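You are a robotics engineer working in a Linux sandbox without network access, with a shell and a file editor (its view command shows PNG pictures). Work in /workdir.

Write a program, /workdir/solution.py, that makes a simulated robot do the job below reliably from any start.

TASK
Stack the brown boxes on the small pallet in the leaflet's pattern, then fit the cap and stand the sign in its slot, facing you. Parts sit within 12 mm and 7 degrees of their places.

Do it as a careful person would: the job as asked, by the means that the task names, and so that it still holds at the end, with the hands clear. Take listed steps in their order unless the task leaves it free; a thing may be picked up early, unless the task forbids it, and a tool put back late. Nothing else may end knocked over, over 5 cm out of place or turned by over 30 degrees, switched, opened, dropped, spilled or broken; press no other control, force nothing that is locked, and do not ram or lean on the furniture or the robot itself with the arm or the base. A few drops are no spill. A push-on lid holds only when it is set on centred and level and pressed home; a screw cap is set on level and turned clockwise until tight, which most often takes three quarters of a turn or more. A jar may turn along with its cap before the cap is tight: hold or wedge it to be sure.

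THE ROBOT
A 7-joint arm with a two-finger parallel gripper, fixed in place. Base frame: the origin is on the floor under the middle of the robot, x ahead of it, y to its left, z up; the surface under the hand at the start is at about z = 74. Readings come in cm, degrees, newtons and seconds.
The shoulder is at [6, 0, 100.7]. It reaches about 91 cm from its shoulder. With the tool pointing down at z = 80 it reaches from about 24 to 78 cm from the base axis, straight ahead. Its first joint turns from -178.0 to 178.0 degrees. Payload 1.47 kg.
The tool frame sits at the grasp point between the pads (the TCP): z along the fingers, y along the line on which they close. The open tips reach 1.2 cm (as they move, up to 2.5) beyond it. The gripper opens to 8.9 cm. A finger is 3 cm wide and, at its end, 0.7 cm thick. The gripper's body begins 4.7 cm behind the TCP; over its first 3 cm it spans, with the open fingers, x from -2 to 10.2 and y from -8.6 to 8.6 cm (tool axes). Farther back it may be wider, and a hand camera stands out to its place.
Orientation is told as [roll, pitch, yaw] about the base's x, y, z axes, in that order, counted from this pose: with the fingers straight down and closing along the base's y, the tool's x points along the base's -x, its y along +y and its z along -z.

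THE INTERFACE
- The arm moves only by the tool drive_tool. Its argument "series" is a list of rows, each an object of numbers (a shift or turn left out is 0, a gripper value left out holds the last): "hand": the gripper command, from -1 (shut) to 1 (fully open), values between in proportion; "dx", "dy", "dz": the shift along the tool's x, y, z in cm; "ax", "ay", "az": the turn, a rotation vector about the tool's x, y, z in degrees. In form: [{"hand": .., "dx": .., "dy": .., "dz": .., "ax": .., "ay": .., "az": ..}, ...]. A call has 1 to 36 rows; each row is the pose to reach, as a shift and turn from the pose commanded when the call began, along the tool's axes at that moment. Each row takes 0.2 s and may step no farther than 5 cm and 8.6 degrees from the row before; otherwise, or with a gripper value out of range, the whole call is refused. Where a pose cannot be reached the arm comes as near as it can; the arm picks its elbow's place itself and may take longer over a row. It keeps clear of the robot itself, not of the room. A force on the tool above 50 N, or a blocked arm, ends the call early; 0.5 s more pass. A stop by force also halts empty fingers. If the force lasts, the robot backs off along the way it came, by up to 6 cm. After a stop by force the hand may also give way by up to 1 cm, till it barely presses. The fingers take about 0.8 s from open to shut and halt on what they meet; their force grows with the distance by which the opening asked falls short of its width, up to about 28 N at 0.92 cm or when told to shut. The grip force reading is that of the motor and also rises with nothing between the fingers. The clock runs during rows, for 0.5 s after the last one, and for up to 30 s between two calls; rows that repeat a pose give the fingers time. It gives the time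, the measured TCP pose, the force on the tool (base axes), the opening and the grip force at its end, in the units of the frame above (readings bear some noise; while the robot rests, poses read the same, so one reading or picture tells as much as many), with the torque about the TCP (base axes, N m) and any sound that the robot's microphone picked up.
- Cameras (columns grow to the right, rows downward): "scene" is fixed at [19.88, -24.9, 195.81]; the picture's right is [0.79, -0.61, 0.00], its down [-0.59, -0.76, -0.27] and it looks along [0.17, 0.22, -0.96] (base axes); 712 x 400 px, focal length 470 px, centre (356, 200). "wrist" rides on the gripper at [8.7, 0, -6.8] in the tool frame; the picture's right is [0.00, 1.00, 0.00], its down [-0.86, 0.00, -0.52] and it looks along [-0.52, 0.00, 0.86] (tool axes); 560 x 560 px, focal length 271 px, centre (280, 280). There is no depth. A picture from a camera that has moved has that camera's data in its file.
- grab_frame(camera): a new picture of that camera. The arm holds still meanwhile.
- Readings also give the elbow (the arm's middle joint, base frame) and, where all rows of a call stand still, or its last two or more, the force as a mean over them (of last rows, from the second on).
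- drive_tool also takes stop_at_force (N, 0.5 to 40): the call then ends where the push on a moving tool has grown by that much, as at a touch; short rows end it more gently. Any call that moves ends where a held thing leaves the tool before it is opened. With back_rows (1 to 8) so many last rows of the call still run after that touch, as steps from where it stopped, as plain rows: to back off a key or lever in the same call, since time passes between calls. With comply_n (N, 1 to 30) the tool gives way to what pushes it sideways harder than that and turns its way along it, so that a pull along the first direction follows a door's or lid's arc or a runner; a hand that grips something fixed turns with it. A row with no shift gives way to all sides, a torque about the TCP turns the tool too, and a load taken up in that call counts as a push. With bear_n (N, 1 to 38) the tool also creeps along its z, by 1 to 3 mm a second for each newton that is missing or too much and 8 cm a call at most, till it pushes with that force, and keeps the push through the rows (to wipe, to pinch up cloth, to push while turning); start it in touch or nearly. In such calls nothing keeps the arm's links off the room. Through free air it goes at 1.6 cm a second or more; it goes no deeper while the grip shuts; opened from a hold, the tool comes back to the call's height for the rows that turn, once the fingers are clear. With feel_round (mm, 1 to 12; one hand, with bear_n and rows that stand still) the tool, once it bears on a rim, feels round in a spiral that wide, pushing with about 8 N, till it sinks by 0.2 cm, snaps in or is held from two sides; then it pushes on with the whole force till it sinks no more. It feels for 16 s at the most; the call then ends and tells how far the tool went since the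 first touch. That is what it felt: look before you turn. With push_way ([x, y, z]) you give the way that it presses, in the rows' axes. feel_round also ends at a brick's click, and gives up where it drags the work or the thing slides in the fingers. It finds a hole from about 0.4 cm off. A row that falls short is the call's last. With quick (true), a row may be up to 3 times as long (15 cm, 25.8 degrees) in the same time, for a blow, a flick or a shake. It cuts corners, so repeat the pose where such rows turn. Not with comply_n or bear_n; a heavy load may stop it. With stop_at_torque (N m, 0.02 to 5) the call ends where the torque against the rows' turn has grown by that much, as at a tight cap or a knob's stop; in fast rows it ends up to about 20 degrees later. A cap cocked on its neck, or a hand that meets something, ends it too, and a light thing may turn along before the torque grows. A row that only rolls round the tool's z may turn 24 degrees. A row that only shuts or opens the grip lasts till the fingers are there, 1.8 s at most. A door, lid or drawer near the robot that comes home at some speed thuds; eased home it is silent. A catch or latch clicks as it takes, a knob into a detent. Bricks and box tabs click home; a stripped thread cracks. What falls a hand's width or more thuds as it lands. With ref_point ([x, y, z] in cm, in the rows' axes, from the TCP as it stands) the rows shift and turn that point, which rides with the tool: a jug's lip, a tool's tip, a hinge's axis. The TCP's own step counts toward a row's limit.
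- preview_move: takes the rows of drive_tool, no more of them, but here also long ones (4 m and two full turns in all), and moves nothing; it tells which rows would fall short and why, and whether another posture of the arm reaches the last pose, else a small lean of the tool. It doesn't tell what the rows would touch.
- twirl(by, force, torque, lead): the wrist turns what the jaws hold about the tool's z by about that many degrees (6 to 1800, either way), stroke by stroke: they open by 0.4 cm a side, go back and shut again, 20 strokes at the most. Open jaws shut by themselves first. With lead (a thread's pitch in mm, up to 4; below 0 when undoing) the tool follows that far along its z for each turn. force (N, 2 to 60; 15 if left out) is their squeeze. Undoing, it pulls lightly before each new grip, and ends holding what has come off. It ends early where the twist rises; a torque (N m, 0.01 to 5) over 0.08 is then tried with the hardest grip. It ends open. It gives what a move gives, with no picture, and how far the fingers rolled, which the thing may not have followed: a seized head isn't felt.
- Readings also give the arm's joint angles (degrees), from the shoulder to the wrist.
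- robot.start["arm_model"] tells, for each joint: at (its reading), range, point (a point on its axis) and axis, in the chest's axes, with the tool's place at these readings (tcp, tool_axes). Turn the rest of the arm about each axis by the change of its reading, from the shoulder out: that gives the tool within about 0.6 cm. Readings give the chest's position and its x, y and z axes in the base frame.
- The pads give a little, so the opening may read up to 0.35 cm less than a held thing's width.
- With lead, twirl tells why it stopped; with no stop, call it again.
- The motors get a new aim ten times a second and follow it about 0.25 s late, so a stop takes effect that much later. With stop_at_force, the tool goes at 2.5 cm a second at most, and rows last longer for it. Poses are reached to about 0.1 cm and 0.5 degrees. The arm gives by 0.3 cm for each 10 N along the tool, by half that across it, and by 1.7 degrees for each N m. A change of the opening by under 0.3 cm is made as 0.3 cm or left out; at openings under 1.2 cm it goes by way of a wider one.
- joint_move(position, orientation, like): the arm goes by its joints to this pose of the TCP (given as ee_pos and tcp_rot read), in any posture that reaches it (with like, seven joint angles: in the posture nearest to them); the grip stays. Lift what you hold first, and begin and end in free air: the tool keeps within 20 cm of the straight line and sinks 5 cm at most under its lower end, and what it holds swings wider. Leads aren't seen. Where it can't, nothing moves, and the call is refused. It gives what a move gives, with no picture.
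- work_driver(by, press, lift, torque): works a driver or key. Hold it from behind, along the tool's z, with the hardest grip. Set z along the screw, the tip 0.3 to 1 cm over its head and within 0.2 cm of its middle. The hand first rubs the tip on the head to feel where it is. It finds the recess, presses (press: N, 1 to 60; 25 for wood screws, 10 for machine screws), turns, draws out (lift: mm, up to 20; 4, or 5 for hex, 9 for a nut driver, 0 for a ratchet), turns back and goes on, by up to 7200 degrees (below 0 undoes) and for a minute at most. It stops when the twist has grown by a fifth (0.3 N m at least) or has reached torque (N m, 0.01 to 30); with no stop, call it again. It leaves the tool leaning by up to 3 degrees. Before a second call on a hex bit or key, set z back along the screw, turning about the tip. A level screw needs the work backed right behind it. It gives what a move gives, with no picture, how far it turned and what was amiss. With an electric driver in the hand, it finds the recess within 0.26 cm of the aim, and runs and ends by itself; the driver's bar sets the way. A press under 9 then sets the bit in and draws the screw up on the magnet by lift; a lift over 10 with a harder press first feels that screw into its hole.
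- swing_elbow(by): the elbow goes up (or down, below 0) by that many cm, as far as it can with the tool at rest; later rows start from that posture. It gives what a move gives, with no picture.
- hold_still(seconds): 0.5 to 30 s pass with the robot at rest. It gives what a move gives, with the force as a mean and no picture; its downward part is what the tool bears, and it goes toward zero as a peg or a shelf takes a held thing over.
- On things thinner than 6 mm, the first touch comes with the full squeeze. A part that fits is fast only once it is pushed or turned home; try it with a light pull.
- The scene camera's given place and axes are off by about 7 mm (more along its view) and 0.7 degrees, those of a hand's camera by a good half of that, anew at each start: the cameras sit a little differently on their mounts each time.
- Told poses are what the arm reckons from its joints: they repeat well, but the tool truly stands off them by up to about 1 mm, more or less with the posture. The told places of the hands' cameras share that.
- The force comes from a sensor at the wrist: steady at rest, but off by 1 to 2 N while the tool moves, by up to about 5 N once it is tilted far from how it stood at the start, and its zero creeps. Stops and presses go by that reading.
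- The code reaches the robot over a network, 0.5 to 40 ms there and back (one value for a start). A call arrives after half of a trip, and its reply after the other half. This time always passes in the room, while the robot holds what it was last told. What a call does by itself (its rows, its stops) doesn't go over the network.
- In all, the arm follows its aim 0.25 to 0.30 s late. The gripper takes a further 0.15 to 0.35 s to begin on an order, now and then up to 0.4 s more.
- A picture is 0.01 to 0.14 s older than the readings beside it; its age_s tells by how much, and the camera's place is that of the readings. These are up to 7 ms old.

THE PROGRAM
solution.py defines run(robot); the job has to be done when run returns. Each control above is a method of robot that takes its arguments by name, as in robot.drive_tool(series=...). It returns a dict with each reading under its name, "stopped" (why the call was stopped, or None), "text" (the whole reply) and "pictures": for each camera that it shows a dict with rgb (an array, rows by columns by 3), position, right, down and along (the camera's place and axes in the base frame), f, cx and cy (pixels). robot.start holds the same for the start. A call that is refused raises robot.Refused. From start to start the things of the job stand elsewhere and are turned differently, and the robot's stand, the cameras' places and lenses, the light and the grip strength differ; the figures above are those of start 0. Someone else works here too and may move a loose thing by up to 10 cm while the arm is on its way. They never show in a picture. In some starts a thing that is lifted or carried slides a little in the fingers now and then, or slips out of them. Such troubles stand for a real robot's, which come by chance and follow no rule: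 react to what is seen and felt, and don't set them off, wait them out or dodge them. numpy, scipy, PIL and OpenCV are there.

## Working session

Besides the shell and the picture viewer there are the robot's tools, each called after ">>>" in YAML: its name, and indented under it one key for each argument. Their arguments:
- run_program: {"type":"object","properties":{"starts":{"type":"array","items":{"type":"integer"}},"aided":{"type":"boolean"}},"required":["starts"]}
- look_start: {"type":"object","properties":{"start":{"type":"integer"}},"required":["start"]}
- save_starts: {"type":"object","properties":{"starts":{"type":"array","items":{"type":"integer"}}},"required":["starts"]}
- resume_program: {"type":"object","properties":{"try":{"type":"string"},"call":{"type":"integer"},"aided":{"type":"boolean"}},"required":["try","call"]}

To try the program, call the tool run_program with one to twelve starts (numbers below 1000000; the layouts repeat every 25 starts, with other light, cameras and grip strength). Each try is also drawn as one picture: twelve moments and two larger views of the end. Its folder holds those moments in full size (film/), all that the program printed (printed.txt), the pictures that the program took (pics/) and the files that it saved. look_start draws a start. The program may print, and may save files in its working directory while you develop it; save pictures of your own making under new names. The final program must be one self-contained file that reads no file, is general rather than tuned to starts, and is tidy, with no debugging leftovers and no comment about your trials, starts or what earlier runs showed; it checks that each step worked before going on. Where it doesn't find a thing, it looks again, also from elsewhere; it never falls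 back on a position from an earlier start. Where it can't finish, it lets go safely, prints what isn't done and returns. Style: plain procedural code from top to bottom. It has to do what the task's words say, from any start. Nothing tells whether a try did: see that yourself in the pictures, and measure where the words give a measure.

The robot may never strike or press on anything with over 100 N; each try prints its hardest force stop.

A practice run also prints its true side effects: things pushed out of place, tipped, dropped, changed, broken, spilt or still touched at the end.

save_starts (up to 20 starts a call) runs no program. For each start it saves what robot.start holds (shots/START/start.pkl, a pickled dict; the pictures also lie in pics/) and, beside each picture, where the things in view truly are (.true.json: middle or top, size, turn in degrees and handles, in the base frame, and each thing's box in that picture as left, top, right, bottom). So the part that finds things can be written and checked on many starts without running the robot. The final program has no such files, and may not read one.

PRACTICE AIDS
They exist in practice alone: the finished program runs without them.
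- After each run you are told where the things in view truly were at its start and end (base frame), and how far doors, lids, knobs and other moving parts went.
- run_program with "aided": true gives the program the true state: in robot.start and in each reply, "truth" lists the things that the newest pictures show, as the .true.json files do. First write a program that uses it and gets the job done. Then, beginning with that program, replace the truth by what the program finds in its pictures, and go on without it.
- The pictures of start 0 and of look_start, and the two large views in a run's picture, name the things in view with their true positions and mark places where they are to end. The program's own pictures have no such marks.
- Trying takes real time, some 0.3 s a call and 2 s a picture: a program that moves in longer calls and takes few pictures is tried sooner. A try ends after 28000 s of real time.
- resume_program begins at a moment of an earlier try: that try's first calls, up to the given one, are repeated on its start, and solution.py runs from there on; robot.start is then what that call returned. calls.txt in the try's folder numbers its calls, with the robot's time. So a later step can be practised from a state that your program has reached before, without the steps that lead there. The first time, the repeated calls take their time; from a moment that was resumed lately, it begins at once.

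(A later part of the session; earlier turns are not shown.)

>>> run_program:
  starts: [19,23,24,1,8]
  aided: true

```text
start 19: the program ran to its end; ended at 895 s after 435 calls; force stops 0; side effects: none; picture: runs/017_start19/film.png
truly, at the start (base frame, cm): bell box middle [35.3, -11.8, 76.6], turned -143.0 degrees; bell box middle [78.6, -2.8, 76.6], turned 144.0 degrees; bell box middle [4.3, -46.2, 76.6], turned -59.0 degrees; bell box middle [60.4, 11.6, 76.6], turned -5.0 degrees; lamp box middle [56.7, -44.1, 76.1], turned -133.0 degrees; lamp box middle [50.4, 4.1, 76.1], turned -57.0 degrees; lamp box middle [23.5, -23.2, 76.1], turned 26.0 degrees; lamp box middle [-2.8, -64.8, 76.1], turned -136.0 degrees; pad box middle [50.8, -19.3, 75.6], turned -126.0 degrees; pad box middle [56.7, -4.4, 75.6], turned 45.0 degrees; pad box middle [64.2, -19.1, 75.6], turned -153.0 degrees; pad box middle [-1.1, -52.6, 75.6], turned 135.0 degrees; pallet cap middle [20.2, -57.7, 76.3], turned -137.0 degrees; header sign middle [9.6, -66.8, 78.5], turned -45.0 degrees
truly, at the end (base frame, cm): bell box middle [29.5, -33.3, 79.6], turned 45.0 degrees; bell box middle [37.7, -29.4, 79.6], turned -44.0 degrees; lamp box middle [29.7, -37.6, 84.3], turned -45.0 degrees; lamp box middle [33.3, -29.6, 84.3], turned 45.0 degrees; pallet cap middle [35.4, -35.5, 89.7], turned -135.0 degrees; header sign middle [35.4, -35.5, 94.0], turned -135.0 degrees; small pallet middle [35.4, -35.4, 75.5], turned -135.0 degrees
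Trouble: the bell is not where it was
DROP bell 0.7 25
Trouble: dropped
DROP lamp 0.5 50
Trouble: dropped
DROP pad 0.5 50
Trouble: dropped
Done.
calls 435 pics 112 cpu 137

start 23: the program ran to its end; ended at 811 s after 386 calls; force stops 0; side effects: none; picture: runs/017_start23/film.png
truly, at the start (base frame, cm): bell box middle [38.0, 12.7, 76.6], turned 38.0 degrees; bell box middle [47.9, 39.2, 76.6], turned -35.0 degrees; bell box middle [41.9, -24.3, 76.6], turned 61.0 degrees; bell box middle [41.1, 53.7, 76.6], turned -19.0 degrees; lamp box middle [50.6, 26.0, 76.1], turned 164.0 degrees; lamp box middle [65.7, 49.0, 76.1], turned 37.0 degrees; lamp box middle [36.9, -4.3, 76.1], turned -61.0 degrees; lamp box middle [46.5, -45.6, 76.1], turned -101.0 degrees; pad box middle [37.1, 32.1, 75.6], turned 86.0 degrees; pad box middle [67.8, 29.4, 75.6], turned 140.0 degrees; pad box middle [52.6, 51.9, 75.6], turned -85.0 degrees; pad box middle [41.0, -34.7, 75.6], turned -1.0 degrees; pallet cap middle [60.4, -20.9, 76.3], turned 170.0 degrees; header sign middle [59.0, -40.5, 78.5], turned 0.0 degrees; small pallet middle [55.0, 0.0, 75.5], turned -90.0 degrees; leaflet middle [84.0, -23.5, 87.3], turned -88.0 degrees
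truly, at the end (base frame, cm): bell box middle [49.4, -2.6, 79.6], turned -90.0 degrees; bell box middle [52.5, 5.6, 79.6], turned 180.0 degrees; pallet cap middle [55.1, 0.0, 89.7], turned -90.0 degrees; header sign middle [55.1, 0.0, 94.0], turned -90.0 degrees; small pallet middle [55.0, 0.0, 75.5], turned -90.0 degrees
DROP bell 0.3 50
Trouble: dropped
DROP lamp 0.7 50
Trouble: dropped
DROP pad 0.3 25
Trouble: dropped
Done.
calls 386 pics 107 cpu 79

start 24: the program ran to its end; ended at 668 s after 344 calls; force stops 0; side effects: none; picture: runs/017_start24/film.png
truly, at the start (base frame, cm): bell box middle [42.2, 16.5, 76.6], turned -142.0 degrees; bell box middle [64.7, 34.1, 76.6], turned 26.0 degrees; bell box middle [39.7, -17.2, 76.6], turned 118.0 degrees; bell box middle [41.8, 45.3, 76.6], turned -52.0 degrees; lamp box middle [58.7, 17.3, 76.1], turned -5.0 degrees; lamp box middle [55.3, 52.4, 76.1], turned -24.0 degrees; lamp box middle [37.0, -3.0, 76.1], turned 70.0 degrees; lamp box middle [43.9, -45.4, 76.1], turned -145.0 degrees; pad box middle [40.0, 28.8, 75.6], turned -19.0 degrees; pad box middle [59.6, 24.9, 75.6], turned -4.0 degrees; pad box middle [57.5, 43.0, 75.6], turned -2.0 degrees; pad box middle [40.7, -35.5, 75.6], turned -3.0 degrees; pallet cap middle [62.7, -24.1, 76.3], turned 9.0 degrees; header sign middle [59.0, -40.5, 78.5], turned 0.0 degrees; small pallet middle [55.0, 0.0, 75.5], turned -90.0 degrees
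truly, at the end (base frame, cm): bell box middle [52.5, 5.6, 79.6], turned 180.0 degrees; bell box middle [49.5, -2.5, 79.6], turned -90.0 degrees; lamp box middle [49.4, 2.5, 84.3], turned -90.0 degrees; pallet cap middle [55.2, -0.1, 89.7], turned -90.0 degrees; header sign middle [55.2, 0.0, 94.0], turned -90.0 degrees; small pallet middle [55.0, 0.0, 75.5], turned -90.0 degrees
DROP bell 0.3 25
Trouble: dropped
DROP lamp 0.7 50
Trouble: dropped
Trouble: the pad slipped out of the fingers
Done.
calls 344 pics 91 cpu 42

start 1: the program ran to its end; ended at 979 s after 456 calls; force stops 0; side effects: none; picture: runs/017_start1/film.png
truly, at the start (base frame, cm): bell box middle [39.9, 19.1, 76.6], turned 154.0 degrees; bell box middle [32.7, 63.6, 76.6], turned 82.0 degrees; bell box middle [62.1, 0.4, 76.6], turned -135.0 degrees; bell box middle [2.0, 61.1, 76.6], turned 23.0 degrees; lamp box middle [26.9, 31.3, 76.1], turned -27.0 degrees; lamp box middle [13.7, 53.8, 76.1], turned -16.0 degrees; lamp box middle [51.4, 10.6, 76.1], turned 49.0 degrees; lamp box middle [73.9, -15.0, 76.1], turned 51.0 degrees; pad box middle [34.8, 42.4, 75.6], turned 28.0 degrees; pad box middle [59.7, 57.4, 75.6], turned 169.0 degrees; pad box middle [19.3, 68.2, 75.6], turned -166.0 degrees; pad box middle [92.8, 7.5, 75.6], turned 101.0 degrees; pallet cap middle [72.1, 21.6, 76.3], turned -138.0 degrees; header sign middle [81.0, 9.6, 78.5], turned 45.0 degrees
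truly, at the end (base frame, cm): bell box middle [47.4, 29.5, 79.6], turned 135.0 degrees; bell box middle [43.8, 37.6, 79.6], turned -135.0 degrees; pallet cap middle [49.5, 35.5, 89.7], turned 135.0 degrees; header sign middle [49.6, 35.6, 94.0], turned -45.0 degrees; small pallet middle [49.5, 35.4, 75.5], turned -45.0 degrees
DROP bell 0.7 40
Trouble: dropped
DROP lamp 0.5 25
Trouble: dropped
DROP pad 0.7 50
Trouble: dropped
Done.
calls 456 pics 120 cpu 166

start 8: the program ran to its end; ended at 1039 s after 473 calls; force stops 0; side effects: none; picture: runs/017_start8/film.png
truly, at the start (base frame, cm): bell box middle [42.0, 10.4, 76.6], turned 85.0 degrees; bell box middle [57.6, 41.4, 76.6], turned -102.0 degrees; bell box middle [43.4, -8.1, 76.6], turned -47.0 degrees; bell box middle [42.7, 47.1, 76.6], turned 40.0 degrees; lamp box middle [76.7, 33.6, 76.1], turned 101.0 degrees; lamp box middle [45.8, 32.5, 76.1], turned -22.0 degrees; lamp box middle [43.9, -26.4, 76.1], turned -155.0 degrees; lamp box middle [66.1, -55.9, 76.1], turned 5.0 degrees; pad box middle [46.3, 23.3, 75.6], turned 8.0 degrees; pad box middle [54.5, 11.4, 75.6], turned -176.0 degrees; pad box middle [67.1, 21.0, 75.6], turned -71.0 degrees; pad box middle [44.3, -45.8, 75.6], turned -41.0 degrees; pallet cap middle [61.8, -30.4, 76.3], turned -85.0 degrees; header sign middle [64.0, -45.5, 78.5], turned 0.0 degrees
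truly, at the end (base frame, cm): bell box middle [54.4, -7.7, 79.6], turned -90.0 degrees; bell box middle [57.5, 0.6, 79.6], turned 0.0 degrees; pallet cap middle [60.0, -5.1, 89.7], turned -90.0 degrees; header sign middle [60.1, -5.1, 94.0], turned -89.0 degrees; small pallet middle [60.0, -5.0, 75.5], turned -90.0 degrees
DROP bell 0.3 25
Trouble: dropped
DROP lamp 0.7 50
Trouble: dropped
Trouble: the lamp is not where it was
DROP pad 0.5 40
Trouble: dropped
Done.
calls 473 pics 122 cpu 224
```

```bash
cd /workdir && cat build.sh && wc -l dev/*.py && python3 dev/stats.py 017
```

```text
cd /workdir; cat dev/a_geom.py dev/b_vision.py dev/c_motion.py dev/d_plan.py dev/e_look.py dev/f_job.py > solution.py
[ "$1" = final ] || cat dev/z_log.py >> solution.py
python3 -c "import solution" && wc -l solution.py
  192 dev/a_geom.py
  490 dev/b_vision.py
   26 dev/bench.py
  241 dev/c_motion.py
  180 dev/d_plan.py
   42 dev/dims.py
    9 dev/drawl.py
  114 dev/e_look.py
  307 dev/f_job.py
   42 dev/lib0.py
   13 dev/mkresume.py
   27 dev/stats.py
    9 dev/sub.py
   26 dev/tl.py
   49 dev/tp.py
   14 dev/ttumble.py
   39 dev/tv.py
   13 dev/z_drop.py
   63 dev/z_log.py
 1896 total
017_start1 picks 20 ins 1 el 101 j7 136 F 4 STOP 80  heard: thud !dropped found bell3 [ 8.94 -6.86] z78.1 up [0.29 0. 0.96] found lamp9 [ 1.36 -2.19] z76.1 up [0. 0. 1.] STOP 141  heard: thud miss lamp7 1.01 found lamp7 [-5.58 -3.39] z77.7 up [ 0.28 -0.04 0.96] found cap1 [0.07 0.1 ] z76.4 up [0. 0. 1.] slide lamp7 [-0.14  0.39] -0.1 ERR [-0.14 -0.08 -0.08] 0 tilt 0
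017_start19 picks 22 ins 1 el 111 j7 156 F 4 !the bell is not where it was found bell3 [ 7.42 -0.19] z76.6 up [0. 0. 1.] !dropped miss bell3 0.86 found bell3 [-3.22 -4.7 ] z79.6 up [ 0. 1. -0.04] STOP 246  heard: thud miss lamp7 1.18 found lamp7 [ 3.94 -0.61] z79.1 up [0. 0. 1.] STOP 324  heard: thud
017_start23 picks 17 ins 1 el 106 j7 136 F 3 !dropped found bell3 [ 3.15 -3.93] z76.6 up [0. 0. 1.] found pad10 [ 4.09 -1.88] z75.6 up [0. 0. 1.] slide bell5 [-0.04  0.36] 0.0 ERR [-0.09 -0.11 -0.11] -0 tilt 0 found lamp7 [ 1.65 -0.05] z88.5 up [0. 0. 1.] found lamp9 [-0.05  0.  ] z84.3 up [0. 0. 1.] slide lamp7 [-0.03  0.57] 0.0 ERR [-0.07 -0.07 -0.13] 0 tilt 0 STOP 278  heard: thud found pad11 [-1.3   2.57] z75.6 up [0. 0. 1.]
017_start24 picks 17 ins 1 el 106 j7 132 F 2 slide bell4 [0.04 0.58] 0.1 ERR [0.03 0.06 0.04] 0 tilt 0 !dropped found bell3 [-0.73  0.66] z76.6 up [0. 0. 1.] found lamp7 [1.37 0.67] z88.5 up [0. 0. 1.] slide pad10 [0.02 0.88] -0.0 ERR [-0.05 -0.02 -0.07] 0 tilt 0 !the pad slipped out of the fingers found pad11 [0.3  2.23] z75.6 up [0. 0. 1.] slide cap1 [0.03 0.57] -0.1 ERR [-0.05 0.09 -0.01] 0 tilt 0
017_start8 picks 24 ins 1 el 102 j7 135 F 4 STOP 63  heard: thud !dropped found bell3 [-1.11 -1.19] z78.5 up [-0.32 -0.14 0.94] miss lamp7 0.62 miss lamp7 0.46 found lamp7 [7.77 5.9 ] z76.2 up [ 0.01 0.08 -1. ] !the lamp is not where it was found lamp7 [-0.01 -0.11] z76.2 up [-0. -0.02 -1. ] slide lamp7 [-0.13  0.39] 0.0 ERR [ 0.06 -0.49 -0.16] -21 tilt 90
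scores [0.6  0.67 0.76 0.9 ]
```

```bash
cd /workdir && cat dev/a_geom.py dev/b_vision.py
```

```text
"""Builds the display pallet: three pinwheel layers of boxes, then the cap, then the sign.

Lengths are in cm and angles in degrees, in the base frame unless said otherwise.
A pose is a dict with a place "p" and axes "R"; a thing is a pose with a "kind".
"""
from itertools import islice, product

import cv2
import numpy as np
from scipy.spatial.transform import Rotation

# The leaflet's layers from the bottom up, each with the side (+1: right) that its front box is shifted to.
LAYERS = [("bell", 1), ("lamp", -1), ("pad", 1)]
BOX_HEIGHT = {"bell": 5.2, "lamp": 4.2, "pad": 3.2}
BOX_GAP = 0.2
PALLET_HEIGHT = 3.0
CAP_HEIGHT = 2.4
RIDGE_HEIGHT = 2.25
SIGN_TOP = 8.6
SIGN_HEIGHT = 8.2
LEAFLET_LEAN = 28.0

# The shapes, as blocks (low corner, high corner) in each thing's own axes.
SHAPES = {kind: [((-5.5, -2.5, -h / 2), (5.5, 2.5, h / 2))] for kind, h in BOX_HEIGHT.items()}
SHAPES["pallet"] = [((-9.5, -9.5, -PALLET_HEIGHT), (9.5, 9.5, 0)), ((-10.4, -10.4, -PALLET_HEIGHT), (10.4, 10.4, -1.6))]
SHAPES["cap"] = [((-8.75, -8.75, -CAP_HEIGHT), (8.75, 8.75, 0)), ((-4.65, -1.25, 0), (4.65, 1.25, RIDGE_HEIGHT))]
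SHAPES["sign"] = [((-6.5, -0.2, -6.0), (6.5, 0.2, 0)), ((-3.0, -0.2, -SIGN_HEIGHT), (3.0, 0.2, -6.0))]
SHAPES["holder"] = [((-4.1, -2.2, 0), (4.1, 2.2, 0.5)), ((-4.1, -1.1, 0), (4.1, 1.1, 2.4))]
SHAPES["leaflet"] = [((-21, 0, 0), (21, 0.3, 29.7)), ((-21, 0.3, 8), (21, 9, 24))]
SLOT = ((-3.15, -0.26, RIDGE_HEIGHT), (3.15, 0.26, RIDGE_HEIGHT))
STRIPE = (5.47, 1.0)
BAND = (0.075, 0.41)
SLAT_PITCH = 3.915
SLAT_GAPS = SLAT_PITCH * np.arange(-1.5, 2)

# Colours against the cardboard's brown, as logs: brightness, red over green, blue over green.
TINTS = {"brown": (0, 0, 0), "bell": (-0.25, 0.08, 0.4), "lamp": (-0.3, -0.53, -0.08), "pad": (-0.15, 0.3, -0.22),
         "table": (-0.2, -0.4, 0.1), "grey": (0.3, -0.17, 0.18), "yellow": (0, -0.1, -0.5), "blue": (0, -0.4, 0.42)}

SHOULDER = np.array([6.0, 0.0, 100.7])
UP = np.array([0.0, 0.0, 1.0])
FINGERS_DOWN = np.diag([1.0, -1.0, -1.0])
UPRIGHT, ON_END, LYING = [(0, 0, 0)], [(0, 90, 0), (0, -90, 0)], [(90, 0, 0), (-90, 0, 0), (180, 0, 0)]
TOLD_MOUNT = {"p": np.array([8.65, 0.0, -6.82]),
              "R": Rotation.from_euler("zy", [90, -31.11], degrees=True).as_matrix()}
FULL_OPENING = 8.9
HAND_LENGTH = 24.7
LONGEST_STRETCH = 64.2
RELEASE = 1.2
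TOUCH = 4.0
TABLE = 74.0
CAP_PLATE = 0.2
ALL_OVER = ((40.0, 0.0), 95.0)
HOVER = 10.0
MOST_STEPS = 90
TABLE_FRICTION = 0.55

arm = {}    # the robot, its last readings and what it holds
world = {}  # the calibration and the things that have been found


# ---------------------------------------------------------------- geometry

def turn(axis, degrees):
    return Rotation.from_euler(axis, degrees, degrees=True).as_matrix()


def spin(vector):
    return Rotation.from_rotvec(vector, degrees=True).as_matrix()


def spin_of(axes):
    return Rotation.from_matrix(axes).as_rotvec(degrees=True)


def wrap(angle, period=360.0):
    return (angle + period / 2) % period - period / 2


def bearing(vector):
    return np.degrees(np.arctan2(vector[1], vector[0]))


def unit(vector):
    return vector / (np.linalg.norm(vector, axis=-1, keepdims=True) + 1e-12)


def span(a, b):
    """The level distance between two places."""
    return float(np.hypot(a[0] - b[0], a[1] - b[1]))


def angle_between(a, b):
    return float(np.degrees(np.arccos(np.clip(unit(a) @ unit(b), -1, 1))))


def swing(a, b):
    """The shortest turn from direction a to direction b, as a rotation vector."""
    return unit(np.cross(a, b)) * angle_between(a, b)


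def pose(place, axes, **more):
    return {"p": np.array(place, float), "R": np.array(axes, float), **more}


def shifted(thing, by):
    return {**thing, "p": thing["p"] + by}


def compose(frame, thing):
    return {**thing, "p": frame["p"] + frame["R"] @ thing["p"], "R": frame["R"] @ thing["R"]}


def invert(frame):
    return pose(-frame["R"].T @ frame["p"], frame["R"].T)


def outward(frame, points):
    return frame["p"] + np.asarray(points, float) @ frame["R"].T


def inward(frame, points):
    return (np.asarray(points, float) - frame["p"]) @ frame["R"]


def blocks(frame, shape=None):
    """A shape at a pose, as a list of (middle, axes, half sizes)."""
    return [(outward(frame, np.add(low, high) / 2), frame["R"], np.abs(np.subtract(high, low)) / 2)
            for low, high in shape or SHAPES[frame["kind"]]]


def all_blocks(things):
    return [block for thing in things for block in blocks(thing)]


def table_blocks():
    return [(np.array([0, 0, world["table"] - 5]), np.eye(3), np.array([150, 150, 5]))]


def corners(solid):
    signs = np.array([(x, y, z) for x in (-1, 1) for y in (-1, 1) for z in (-1, 1)])
    return np.vstack([middle + (signs * half) @ axes.T for middle, axes, half in solid])


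def clearance(first, second):
    """A lower bound on the distance between two lists of blocks; below 0 where they overlap."""
    if not first or not second:
        return np.inf
    (pa, ra, ha), (pb, rb, hb) = ([np.array(column) for column in zip(*solid)] for solid in (first, second))
    rough = (np.linalg.norm(pa[:, None] - pb, axis=2)
             - np.linalg.norm(ha, axis=1)[:, None] - np.linalg.norm(hb, axis=1))
    i, j = np.nonzero(rough < 5)
    if len(i) == 0:
        return 5.0
    a, b = ra[i].transpose(0, 2, 1), rb[j].transpose(0, 2, 1)
    axes = np.concatenate([a, b, unit(np.cross(a[:, :, None], b[:, None]).reshape(-1, 9, 3) + 1e-6)], axis=1)
    apart = np.abs(axes @ (pa[i] - pb[j])[:, :, None])
    apart -= np.abs(axes @ ra[i]) @ ha[i][:, :, None] + np.abs(axes @ rb[j]) @ hb[j][:, :, None]
    return min(5.0, float(apart.max(axis=1).min()))


def hidden(eye, points, solid, margin=0.0):
    """Which of the points lie behind one of the blocks, seen from the eye."""
    behind = np.zeros(len(points), bool)
    for middle, axes, half in solid:
        start = (eye - middle) @ axes
        rays = (points - eye) @ axes + 1e-9
        one, other = (-half - margin - start) / rays, (half + margin - start) / rays
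        enter, leave = np.minimum(one, other).max(axis=1), np.maximum(one, other).min(axis=1)
        behind |= (enter < leave) & (enter > 0) & (enter < 1)
    return behind


def tip_length(opening):
    """How far the finger tips stand beyond the TCP; they swing forward as they close."""
    return float(np.sqrt(5.5 ** 2 - (opening / 2 - 0.9) ** 2) - 3.0)


def finger_blocks(tool, opening):
    tip, y = tip_length(opening), opening / 2
    return blocks(tool, [((-1.55, side * y, tip - 3.0), (1.55, side * (y + 0.85), tip)) for side in (-1, 1)])


def palm_blocks(tool, opening):
    tip, y = tip_length(opening), opening / 2
    shape = [((-3.8, -6.0, -15.0), (3.8, 6.0, -7.3)), ((-2.0, -5.5, -8.0), (2.0, 5.5, -4.6))]
    for side in (-1, 1):
        shape.append(((-1.6, side * y, tip - 5.0), (1.6, side * (y + 2.0), tip - 3.0)))
        shape.append(((-2.0, side * y, -10.0), (2.0, side * max(y + 4.2, 6.6), tip - 5.0)))
    return blocks(tool, shape)


# ---------------------------------------------------------------- pictures

def make_view(picture, opening):
    """A wrist picture with the pose that the tool had and the blocks of the hand that hide part of it."""
    told = pose(picture["position"], np.array([picture["right"], picture["down"], picture["along"]]).T)
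    tool = compose(told, invert(TOLD_MOUNT))
    tool["R"] = spin(spin_of(tool["R"]))
    return {"tool": tool, "rgb": cv2.GaussianBlur(np.asarray(picture["rgb"], np.float32), (0, 0), 0.7) + 8,
            "f": picture["f"], "centre": np.array([picture["cx"], picture["cy"]]) - 0.5,
            "hand": finger_blocks(tool, opening) + palm_blocks(tool, opening)}


def chroma(rgb):
    return np.log(rgb[..., [0, 2]] / rgb[..., [1]])


def balance_colours(views):
    """Takes the camera's colour cast from the green table top."""
    colours = np.vstack([chroma(view["rgb"][::4, ::4]).reshape(-1, 2) for view in views])
    green = colours[(colours[:, 0] < -0.12) & (colours[:, 1] < 0.06)]
    if len(green) == 0:
        raise RuntimeError("the table is not in sight")
    world["brown"] = np.median(green, axis=0) - TINTS["table"][1:]


def tint_map(view, tint):
    """For each pixel, how much it looks like the tint, or like a dark line: 0 to 1."""
    if "maps" not in view:
        colours = (chroma(view["rgb"]) - world["brown"]).astype(np.float32)
        near = np.stack([np.exp(-((colours - np.float32(c[1:])) ** 2).sum(axis=2) / 0.02) for c in TINTS.values()])
        view["maps"] = dict(zip(TINTS, near / (near.sum(axis=0) + np.float32(1e-30))))
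        dip = cv2.morphologyEx(np.log(view["rgb"]).mean(axis=2), cv2.MORPH_BLACKHAT, np.ones((21, 21), np.uint8))
        view["maps"]["dark"] = np.clip(dip * 1.5 - 0.3, 0, 1)
    return view["maps"][tint]


def camera_of(view):
    return compose(view["tool"], world["mount"])


def distances(view, points):
    return np.linalg.norm(points - camera_of(view)["p"], axis=1)


def project(view, points):
    local = inward(camera_of(view), points)
    return local[:, :2] / np.maximum(local[:, 2:], 1e-3) * view["f"] + view["centre"]


def in_sight(view, points, solid=()):
    pixels, eye = project(view, points), camera_of(view)["p"]
    seen = (pixels > 4).all(axis=1) & (pixels < np.array(view["rgb"].shape[1::-1]) - 5).all(axis=1)
    seen[seen] = ~hidden(eye, points[seen], view["hand"], 0.2)
    seen[seen] = ~hidden(eye, points[seen], solid, -0.06)
    return seen


def sample(image, pixels):
    """The image's values at an array of pixel places."""
    flat = pixels.reshape(-1, 2).astype(np.float32)
    padded = np.vstack([flat, np.zeros((1000 - len(flat) % 1000, 2), np.float32)]).reshape(-1, 1000, 2)
    values = cv2.remap(image, padded, None, cv2.INTER_LINEAR, borderMode=cv2.BORDER_REPLICATE)
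    return values.reshape((-1,) + image.shape[2:])[:len(flat)].reshape(pixels.shape[:-1] + image.shape[2:])


# ---------------------------------------------------------------- how things look

def faces(kind):
    """A thing's coloured patches: (low corner, high corner, axis and sign of the normal, tint)."""
    (x0, y0, z0), (x1, y1, z1) = SHAPES[kind][0]

    def walls(low, high, tint):
        return [((x0, y, low), (x1, y, high), 1, np.sign(y), tint) for y in (y0, y1)] + \
               [((x, y0, low), (x, y1, high), 0, np.sign(x), tint) for x in (x0, x1)]

    if kind in BOX_HEIGHT:
        high, low = (z1 - share * (z1 - z0) for share in BAND)
        x, y = STRIPE
        return [((-x, -y, z1), (x, y, z1), 2, 1, kind), ((x0, y0, z1), (x1, -y, z1), 2, 1, "brown"),
                ((x0, y, z1), (x1, y1, z1), 2, 1, "brown"), ((x0, y0, z0), (x1, y1, z0), 2, -1, "brown")] + \
            walls(low, high, kind) + walls(z0, low, "brown")
    if kind == "pallet":
        return [((x0, y - 0.29, 0), (x1, y + 0.29, 0), 2, 1, "dark") for y in SLAT_GAPS] + \
               [((x0, y - 1.5, 0), (x1, y + 1.5, 0), 2, 1, "brown") for y in SLAT_PITCH * np.arange(-2, 3)]
    if kind == "cap":
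        return [((x0, y0, 0), (x1, y1, 0), 2, 1, "brown"), (*SLOT, 2, 1, "dark")] + walls(z0, 0, "bell")
    if kind == "sign":
        return walls(z0, z1, "bell")[:2]
    return [((x0, 0, 0), (x1, 0, 2), 1, -1, "grey")]


def facing(eye, low, high, axis, sign):
    return sign * unit(eye - np.add(low, high) / 2)[axis]


def lines(kind, eye):
    """The edges seen from an eye in the thing's own axes: (end, end, a point inside, what marks the edge).

    The mark is a known step in colour, or the name of the tint that ends there, or "outline"."""
    found = []
    for low, high, axis, sign, tint in faces(kind):
        if tint in ("brown", "grey") or facing(eye, low, high, axis, sign) < 0.25:
            continue
        step = (-1.0, 0.0, 0.0) if tint == "dark" else TINTS[tint]
        along = 1 if axis == 0 else 0
        across = 3 - axis - along
        borders = [(across, high, step), (across, low, step)]
        if kind == "sign":
            borders[1:] = [(across, low, tint), (along, low, tint), (along, high, tint)]
        elif kind != "pallet" and axis == 2:
            borders += [(along, bound, step if kind == "cap" else tint) for bound in (low, high)]
        elif kind == "cap":
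            borders.pop()
        for fixed, bound, mark in borders:
            a, b = np.array(low, float), np.array(high, float)
            a[fixed] = b[fixed] = bound[fixed]
            found.append((a, b, np.add(low, high) / 2, mark))
    low, high = np.array(SHAPES[kind][0], float)
    if kind == "pallet":
        low[2] = -0.01
    for axis, su, sv in product(range(3), (-1, 1), (-1, 1)):
        u, v = (axis + 1) % 3, (axis + 2) % 3
        a, b = low.copy(), high.copy()
        a[u] = b[u] = high[u] if su > 0 else low[u]
        a[v] = b[v] = high[v] if sv > 0 else low[v]
        outline = (su * (eye[u] - a[u]) > 0) != (sv * (eye[v] - a[v]) > 0)
        if outline and not (kind in ("pallet", "sign") and a[2] < 0):
            found.append((a, b, (low + high) / 2, "outline"))
    return found


def patches(kind, spacing):
    """Points spread over the plain parts of a thing's faces, with their normals, tints and areas."""
    found = []
    for low, high, axis, sign, tint in faces(kind):
        size = np.subtract(high, low)
        counts = np.maximum(1, np.round(size / spacing)).astype(int)
        grid = low + (np.indices(counts).reshape(3, -1).T + 0.5) / counts * size
        if tint == kind and axis == 2:
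            grid = grid[np.abs(grid[:, 0]) > 2.6]
        if kind == "sign":
            grid = grid[np.abs(grid[:, 2] + 2.8) > 1.7]
        found += [(point, sign * np.eye(3)[axis], tint, np.delete(size / counts, axis).prod()) for point in grid]
    return [np.array(column) for column in zip(*found)]


def likeness(thing, views, others=()):
    """How well the pictures' colours bear out a thing at its pose: 0 to 1, the poorest of its tints."""
    points, normals, tints, _ = patches(thing["kind"], 0.7)
    points, normals = outward(thing, points), normals @ thing["R"].T
    sums = {tint: np.zeros(2) for tint in set(tints)}
    for view in views:
        weights = (unit(camera_of(view)["p"] - points) * normals).sum(axis=1)
        weights *= (weights > 0.2) & in_sight(view, points, all_blocks([thing, *others]))
        pixels = project(view, points)
        for tint in sums:
            these = tints == tint
            sums[tint] += sample(tint_map(view, tint), pixels[these]) @ weights[these], weights[these].sum()
    scores = [total / weight for total, weight in sums.values() if weight > 3]
    enough = len(scores) >= min(2, len(sums)) or sum(sums.values())[1] > 50
    return float(min(scores)) if enough else 0.0


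# ---------------------------------------------------------------- fitting edges

def edge_matches(thing, view, reach, others=()):
    """Points on a thing's edges, the edges' normals in the picture and where the picture has each edge.

    Also gives how many points were looked for. The reach of the search is in cm."""
    camera = camera_of(view)
< truncated lines 363-432 >
...rmals, targets) for view, points, normals, targets, _ in matches]
        if sum(len(match[1]) for match in matches) < 10:
            return {**thing, "edges": 0.0}
        for _ in range(6):
            errors, rows = [], []
            for view, local, normals, targets in matches:
                points = outward(thing, local)
                error, slopes = edge_errors(view, points, normals, targets)
                errors.append(error)
                rows.append(twist_slopes(points, slopes, thing["p"]) @ freedom.T)
            errors, rows = np.concatenate(errors), np.vstack(rows)
            weights = 1 / (1 + (errors / max(0.7, 1.5 * np.percentile(np.abs(errors), 70))) ** 2)
            weighted = rows.T * weights
            step = np.linalg.solve(weighted @ rows + 10 * np.eye(len(freedom)), -weighted @ errors)
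            thing = nudged(thing, step @ freedom)
    # Views from different places disagree by up to a millimetre.
    allowed = np.concatenate([1.3 + 0.08 * (len(views) > 1) * view["f"] / distances(view, outward(thing, local))
                              for view, local, _, _ in matches])
    return {**thing, "edges": float((np.abs(errors) < allowed).sum() / max(wanted, 20))}


def calibrate(things, views, reaches):
    """Fits the camera's mount and the things' places to the views together; each view may be a little off."""
    sizes = np.array([0.4] * 3 + [0.5] * 3 + [3, 3, 30] * len(things) + [0.02] * 3 * len(views))
    for reach in reaches:
        matches = []
        for i, thing in enumerate(things):
            for k, view in enumerate(views):
                points, normals, targets, _ = edge_matches(thing, view, reach, things[:i] + things[i + 1:])
                if len(points) >= 10:
                    matches.append((i, k, inward(thing, points), normals, targets))
        for _ in range(3):
            system, pull = np.diag(4 / sizes ** 2), np.zeros(len(sizes))
            for i, k, local, normals, targets in matches:
                view, points = views[k], outward(things[i], local)
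                errors, slopes = edge_errors(view, points, normals, targets)
                by_mount = -twist_slopes(points, slopes, camera_of(view)["p"]) @ np.kron(np.eye(2), view["tool"]["R"])
                rows = np.hstack([by_mount, twist_slopes(points, slopes, things[i]["p"])[:, [0, 1, 5]], -slopes])
                index = np.r_[:6, 6 + 3 * i + np.arange(3), 6 + 3 * (len(things) + k) + np.arange(3)]
                weighted = rows.T / (1 + (errors / max(0.6, 3 * reach)) ** 2)
                system[np.ix_(index, index)] += weighted @ rows
                pull[index] -= weighted @ errors
            step = np.linalg.solve(system, pull)
            world["mount"] = nudged(world["mount"], step[:6])
            for thing, (x, y, yaw) in zip(things, step[6:].reshape(-1, 3)):
                thing.update(nudged(thing, np.array([x, y, 0, 0, 0, yaw])))


# ---------------------------------------------------------------- finding things

def plan_view(views, tints, height, middle, radius, others=(), cell=0.4):
    """The tints' likeness on a level over the table, from all the views; steep views count most."""
    ticks = np.arange(-radius, radius, cell)
    x, y = np.meshgrid(middle[0] + ticks, middle[1] + ticks)
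    points = np.column_stack([x.ravel(), y.ravel(), np.full(x.size, world["table"] + height)])
    sums, total = np.zeros((len(tints), len(points)), np.float32), np.full(len(points), 1e-6, np.float32)
    for view in views:
        seen = np.flatnonzero(in_sight(view, points, all_blocks(others)))
        weights = unit(camera_of(view)["p"] - points[seen])[:, 2] ** 8
        pixels = project(view, points[seen])
        total[seen] += weights
        for row, tint in zip(sums, tints):
            row[seen] += weights * sample(tint_map(view, tint), pixels)
    return dict(zip(tints, (sums / total).reshape(-1, *x.shape))), points.reshape(*x.shape, 3)


def best_places(maps, points, pattern, count, period=180):
    """Where a pattern of (tint, weight, x from, x to, y from, y to) matches best: (score, place, yaw)."""
    cell = points[0, 1, 0] - points[0, 0, 0]
    size = int(max(np.hypot(np.abs(part[2:4]).max(), np.abs(part[4:]).max()) for part in pattern) / cell) + 1
    x, y = np.meshgrid(*[np.arange(-size, size + 1) * cell] * 2)
    best, best_yaw = np.full(points.shape[:2], -9, np.float32), np.zeros(points.shape[:2])
    for yaw in np.arange(0, period, 5.0):
        cos, sin = np.cos(np.radians(yaw)), np.sin(np.radians(yaw))
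        u, v = cos * x + sin * y, cos * y - sin * x
        kernels = {}
        for tint, weight, u0, u1, v0, v1 in pattern:
            cover = np.clip(np.minimum.reduce([u - u0, u1 - u, v - v0, v1 - v]) / cell + 0.5, 0, 1)
            kernels[tint] = kernels.get(tint, 0) + weight * cover / cover.sum()
        score = sum(cv2.filter2D(maps[tint], -1, kernel.astype(np.float32), borderType=cv2.BORDER_CONSTANT)
                    for tint, kernel in kernels.items())
        best_yaw[score > best] = yaw
        best = np.maximum(best, score)
    rows, columns = np.nonzero((best >= cv2.dilate(best, np.ones((7, 7), np.uint8))) & (best > 0.3))
    order = np.argsort(-best[rows, columns])[:count]
    return [(best[r, c], points[r, c], best_yaw[r, c]) for r, c in zip(rows[order], columns[order])]


def best_of(guesses, views, others=(), least=0.45, **how):
    """The guess that the pictures bear out best once it is fitted, or None."""
    fitted = [fit(guess, views, others, **how) for guess in guesses]
    fitted = [{**thing, "score": (likeness(thing, views, others) * thing["edges"]) ** 0.5} for thing in fitted]
    return max((thing for thing in fitted if thing["score"] > least), key=lambda thing: thing["score"], default=None)


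def rim(tint, weight, half):
    a, b = half + 0.3, half + 1.3
    return [(tint, weight / 4, *bounds) for bounds in ((-a, a, a, b), (-a, a, -b, -a), (a, b, -a, a), (-b, -a, -a, a))]


def find_pallet(views, middle, radius, least):
    """The pallet, its y pointing away from the robot across the slats."""
    pattern = [("brown", 0.6, -9.5, 9.5, -9.5, 9.5), ("dark", -1.0, -9.5, 9.5, -9.5, 9.5)] + rim("brown", -0.4, 9.5)
    pattern += [("dark", 0.25, -9.5, 9.5, y - 0.29, y + 0.29) for y in SLAT_GAPS]
    guesses = []
    for _, place, yaw in best_places(*plan_view(views, ("brown", "dark"), PALLET_HEIGHT, middle, radius), pattern, 3):
        right = bearing(place - SHOULDER) - 90
        axes = turn("z", right + wrap(yaw - right, 180))
        guesses += [pose(place + slats * SLAT_PITCH * axes[:, 1], axes, kind="pallet") for slats in (0, -1, 1)]
    return best_of(guesses, views, (), least)


def find_cap(views, middle, radius, others=(), height=CAP_HEIGHT):
    pattern = [("brown", 1.0, -8.75, 8.75, -8.75, 8.75), ("dark", -1.0, -8, 8, -8, 8)] + rim("brown", -0.7, 8.75)
    places = best_places(*plan_view(views, ("brown", "dark"), height, middle, radius), pattern, 3, 90)
    return best_of([pose(place, turn("z", yaw + quarter), kind="cap") for _, place, yaw in places
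                    for quarter in (0, 90)], views, others)


def find_sign(views, middle, radius, others=(), height=SIGN_TOP):
    """The upright sign; each view has its own say, since some show it edge on."""
    guesses = []
    for view in views:
        low, _ = plan_view([view], ("bell",), height - 5.4, middle, radius)
        high, points = plan_view([view], ("bell",), height - 0.6, middle, radius)
        both = {"bell": np.sqrt(low["bell"] * high["bell"])}
        places = best_places(both, points, [("bell", 1.5, -6.5, 6.5, -0.3, 0.3)], 12)
        signs = [pose(place + 0.6 * UP, turn("z", yaw), kind="sign") for _, place, yaw in places]
        guesses += [sign for sign in signs if clearance(blocks(sign)[:1], all_blocks(others)) > -0.3][:3]
    return best_of(guesses, views, others, 0.55)


def find_leaflet(views, pallet):
    """The leaflet behind the pallet, by its white lower edge with the table in front of it and on both sides."""
    pattern = [("grey", 0.6, -21, 21, 0.3, 2.3), ("table", -0.6, -21, 21, 0.3, 2.3),
               ("table", 0.5, -21, 21, -2.3, -0.3), ("grey", -0.5, -21, 21, -2.3, -0.3),
               ("grey", -0.5, -25, -22.5, -1, 2), ("grey", -0.5, 22.5, 25, -1, 2)]
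    maps, points = plan_view(views, ("grey", "table"), 0, outward(pallet, (0, 30, 0)), 65, cell=0.8)
    guesses = [pose(place, turn("z", yaw) @ turn("x", -LEAFLET_LEAN), kind="leaflet")
               for _, place, yaw in best_places(maps, points, pattern, 30, 360)
               if abs(wrap(yaw - bearing(pallet["R"][:, 0]))) < 50 and inward(pallet, place)[1] > 12]
    return best_of(guesses[:1], views, reaches=(2.0, 1.0, 0.5))


def find_boxes(kind, views, middle, radius, others=(), least=0.6, floor=0.0):
    """The boxes of a kind that stand upright on the table or a level over it, the surest first."""
    height = BOX_HEIGHT[kind]
    pattern = [(kind, 0.2, -5.5, -2.6, -1, 1), (kind, 0.2, 2.6, 5.5, -1, 1), (kind, 0.1, -2.6, 2.6, -1, 1),
               ("brown", 0.25, -5.5, 5.5, -2.5, -1.1), ("brown", 0.25, -5.5, 5.5, 1.1, 2.5)]
    found = []
    maps, points = plan_view(views, ("brown", kind), floor + height, middle, radius)
    for score, place, yaw in best_places(maps, points, pattern, 8):
        guess = pose(place - height / 2 * UP, turn("z", yaw), kind=kind)
        if score > 0.5 and clearance(blocks(guess), all_blocks(others)) > -1.2:
            found.append(best_of([guess], views, others, least))
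    boxes = []
    for box in sorted(filter(None, found), key=lambda box: -box["score"]):
        if clearance(blocks(box), all_blocks(boxes)) > -0.6:
            boxes.append(box)
    return boxes


def find_table(views, things):
    """The outline of the table top round the things that stand on it."""
    maps, points = plan_view(views, ("table",), 0, *ALL_OVER, cell=1.0)
    known = corners(all_blocks(things))[:, :2].astype(np.float32)
    inner = cv2.convexHull(known)
    green = points[cv2.erode(maps["table"], np.ones((5, 5), np.uint8)) > 0.8][:, :2]
    near = [point for point in green.tolist() if cv2.pointPolygonTest(inner, point, True) > -8]
    return cv2.convexHull(np.array(known.tolist() + near, np.float32))


def evidence(view, tint, others):
    """Two maps to rate guesses by: where the tint shows and no known thing explains it, and where cardboard does."""
    eye = camera_of(view)["p"]
    known = np.zeros(view["rgb"].shape[:2], np.uint8)
    for thing in others:
        for low, high, axis, sign, own in faces(thing["kind"]):
            points = corners(blocks(thing, [(low, high)]))
            if own == tint and facing(inward(thing, eye), low, high, axis, sign) > 0 and in_sight(view, points).any():
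                outline = cv2.convexHull(project(view, points).clip(-2000, 2000).astype(np.int32))
                cv2.fillConvexPoly(known, outline, 1)
    fresh = (2 * tint_map(view, tint) - 1) * (1 - cv2.dilate(known, np.ones((5, 5), np.uint8)))
    return np.dstack([fresh, 0.4 * (tint_map(view, "brown") - 0.8)]).astype(np.float32)


def best_unlike(places, turns, ratings, count):
    """The indices of the best poses, leaving out those that are much like a better one."""
    axes = turns.as_matrix()
    marks = np.hstack([places, 3 * axes[:, :, 2], 3 * (axes[:, :, None, 0] * axes[:, None, :, 0]).reshape(-1, 9)])
    keep, left = [], np.argsort(-ratings)[:3 * count]
    while len(left) and len(keep) < count:
        keep.append(left[0])
        left = left[np.linalg.norm(marks[left] - marks[left[0]], axis=1) > 1.5]
    return keep


def climbed_guesses(kind, views, middle, radius, others):
    """Random poses of a thing, after they have climbed toward the colour that is unexplained."""
    tint = kind if kind in BOX_HEIGHT else "bell"
    maps = [evidence(view, tint, others) for view in views]
    points, normals, tints, areas = patches(kind, 1.4 if kind != "cap" else 2.4)
    tinted = tints == tint

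    def rate(places, turns):
        axes, total = turns.as_matrix().transpose(0, 2, 1), 0
        spots, ways = places[:, None] + points @ axes, normals @ axes
        for view, both in zip(views, maps):
            values = sample(both, project(view, spots.reshape(-1, 3))).reshape(len(places), -1, 2)
            shown = np.maximum(0, (unit(camera_of(view)["p"] - places)[:, None] * ways).sum(axis=2)) * areas
            total = total + (shown * np.where(tinted, values[..., 0], values[..., 1])).sum(axis=1)
        return total - 20 * np.maximum(0, world["table"] - spots[..., 2].min(axis=1))

    cells = np.mgrid[-radius:radius, -radius:radius, 0.4:22].reshape(3, -1).T + (*middle[:2], world["table"])
    votes = sum(in_sight(view, cells) * sample(cv2.blur(np.maximum(both[..., 0], 0), (7, 7)), project(view, cells)) ** 2
                for view, both in zip(views, maps))
    dice = np.random.default_rng(0)
    turns = Rotation.from_quat(dice.normal(size=(12000, 4)))
    places = dice.choice(cells[np.argsort(-votes)[:150]], 12000) - turns.apply(dice.choice(points[tinted], 12000))
    ratings = rate(places, turns)
    for count, size in ((1500, 1.0), (600, 0.7), (300, 0.45), (150, 0.3), (60, 0.1)):
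        keep = best_unlike(places, turns, ratings, count)
        places, turns, ratings = places[keep], turns[keep], ratings[keep]
        for _ in range(25):
            new_places = places + dice.normal(size=(count, 3)) * size * 0.7
            new_turns = Rotation.from_rotvec(dice.normal(size=(count, 3)) * size * 0.2) * turns
            new_ratings = rate(new_places, new_turns)
            better = new_ratings > ratings
            places[better], ratings[better] = new_places[better], new_ratings[better]
            turns = Rotation.from_quat(np.where(better[:, None], new_turns.as_quat(), turns.as_quat()))
    return [pose(place, axes, kind=kind) for place, axes in zip(places, turns.as_matrix())]


def overturned_guesses(kind, views, middle, radius, others):
    """Where a box may lie upside down on the table, showing little but its plain bottom."""
    pattern = [("brown", 1.8, -5.5, 5.5, -2.5, 2.5), ("brown", -1.3, -6.5, 6.5, -3.5, 3.5)]
    places = best_places(*plan_view(views, ("brown",), BOX_HEIGHT[kind], middle, radius, others), pattern, 8)
    return [pose(place - BOX_HEIGHT[kind] / 2 * UP, turn("xz", (180, yaw)), kind=kind) for _, place, yaw in places]


def find_tumbled(kind, views, middle, radius, others):
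    """A thing that lies any way up, on anything."""
    guesses = climbed_guesses(kind, views, middle, radius, others)
    if kind in BOX_HEIGHT:
        guesses += overturned_guesses(kind, views, middle, radius, others)
    freedom = np.diag([1, 1, 1, 10, 10, 10])
    guesses = [fit(guess, views, others, freedom, (1.0, 0.6, 0.3)) for guess in guesses]
    guesses = [guess for guess in guesses if clearance(blocks(guess), all_blocks(others) + table_blocks()) > -0.6]
    return best_of(guesses, views, others, 0.6, freedom=freedom, reaches=(0.2,))
```

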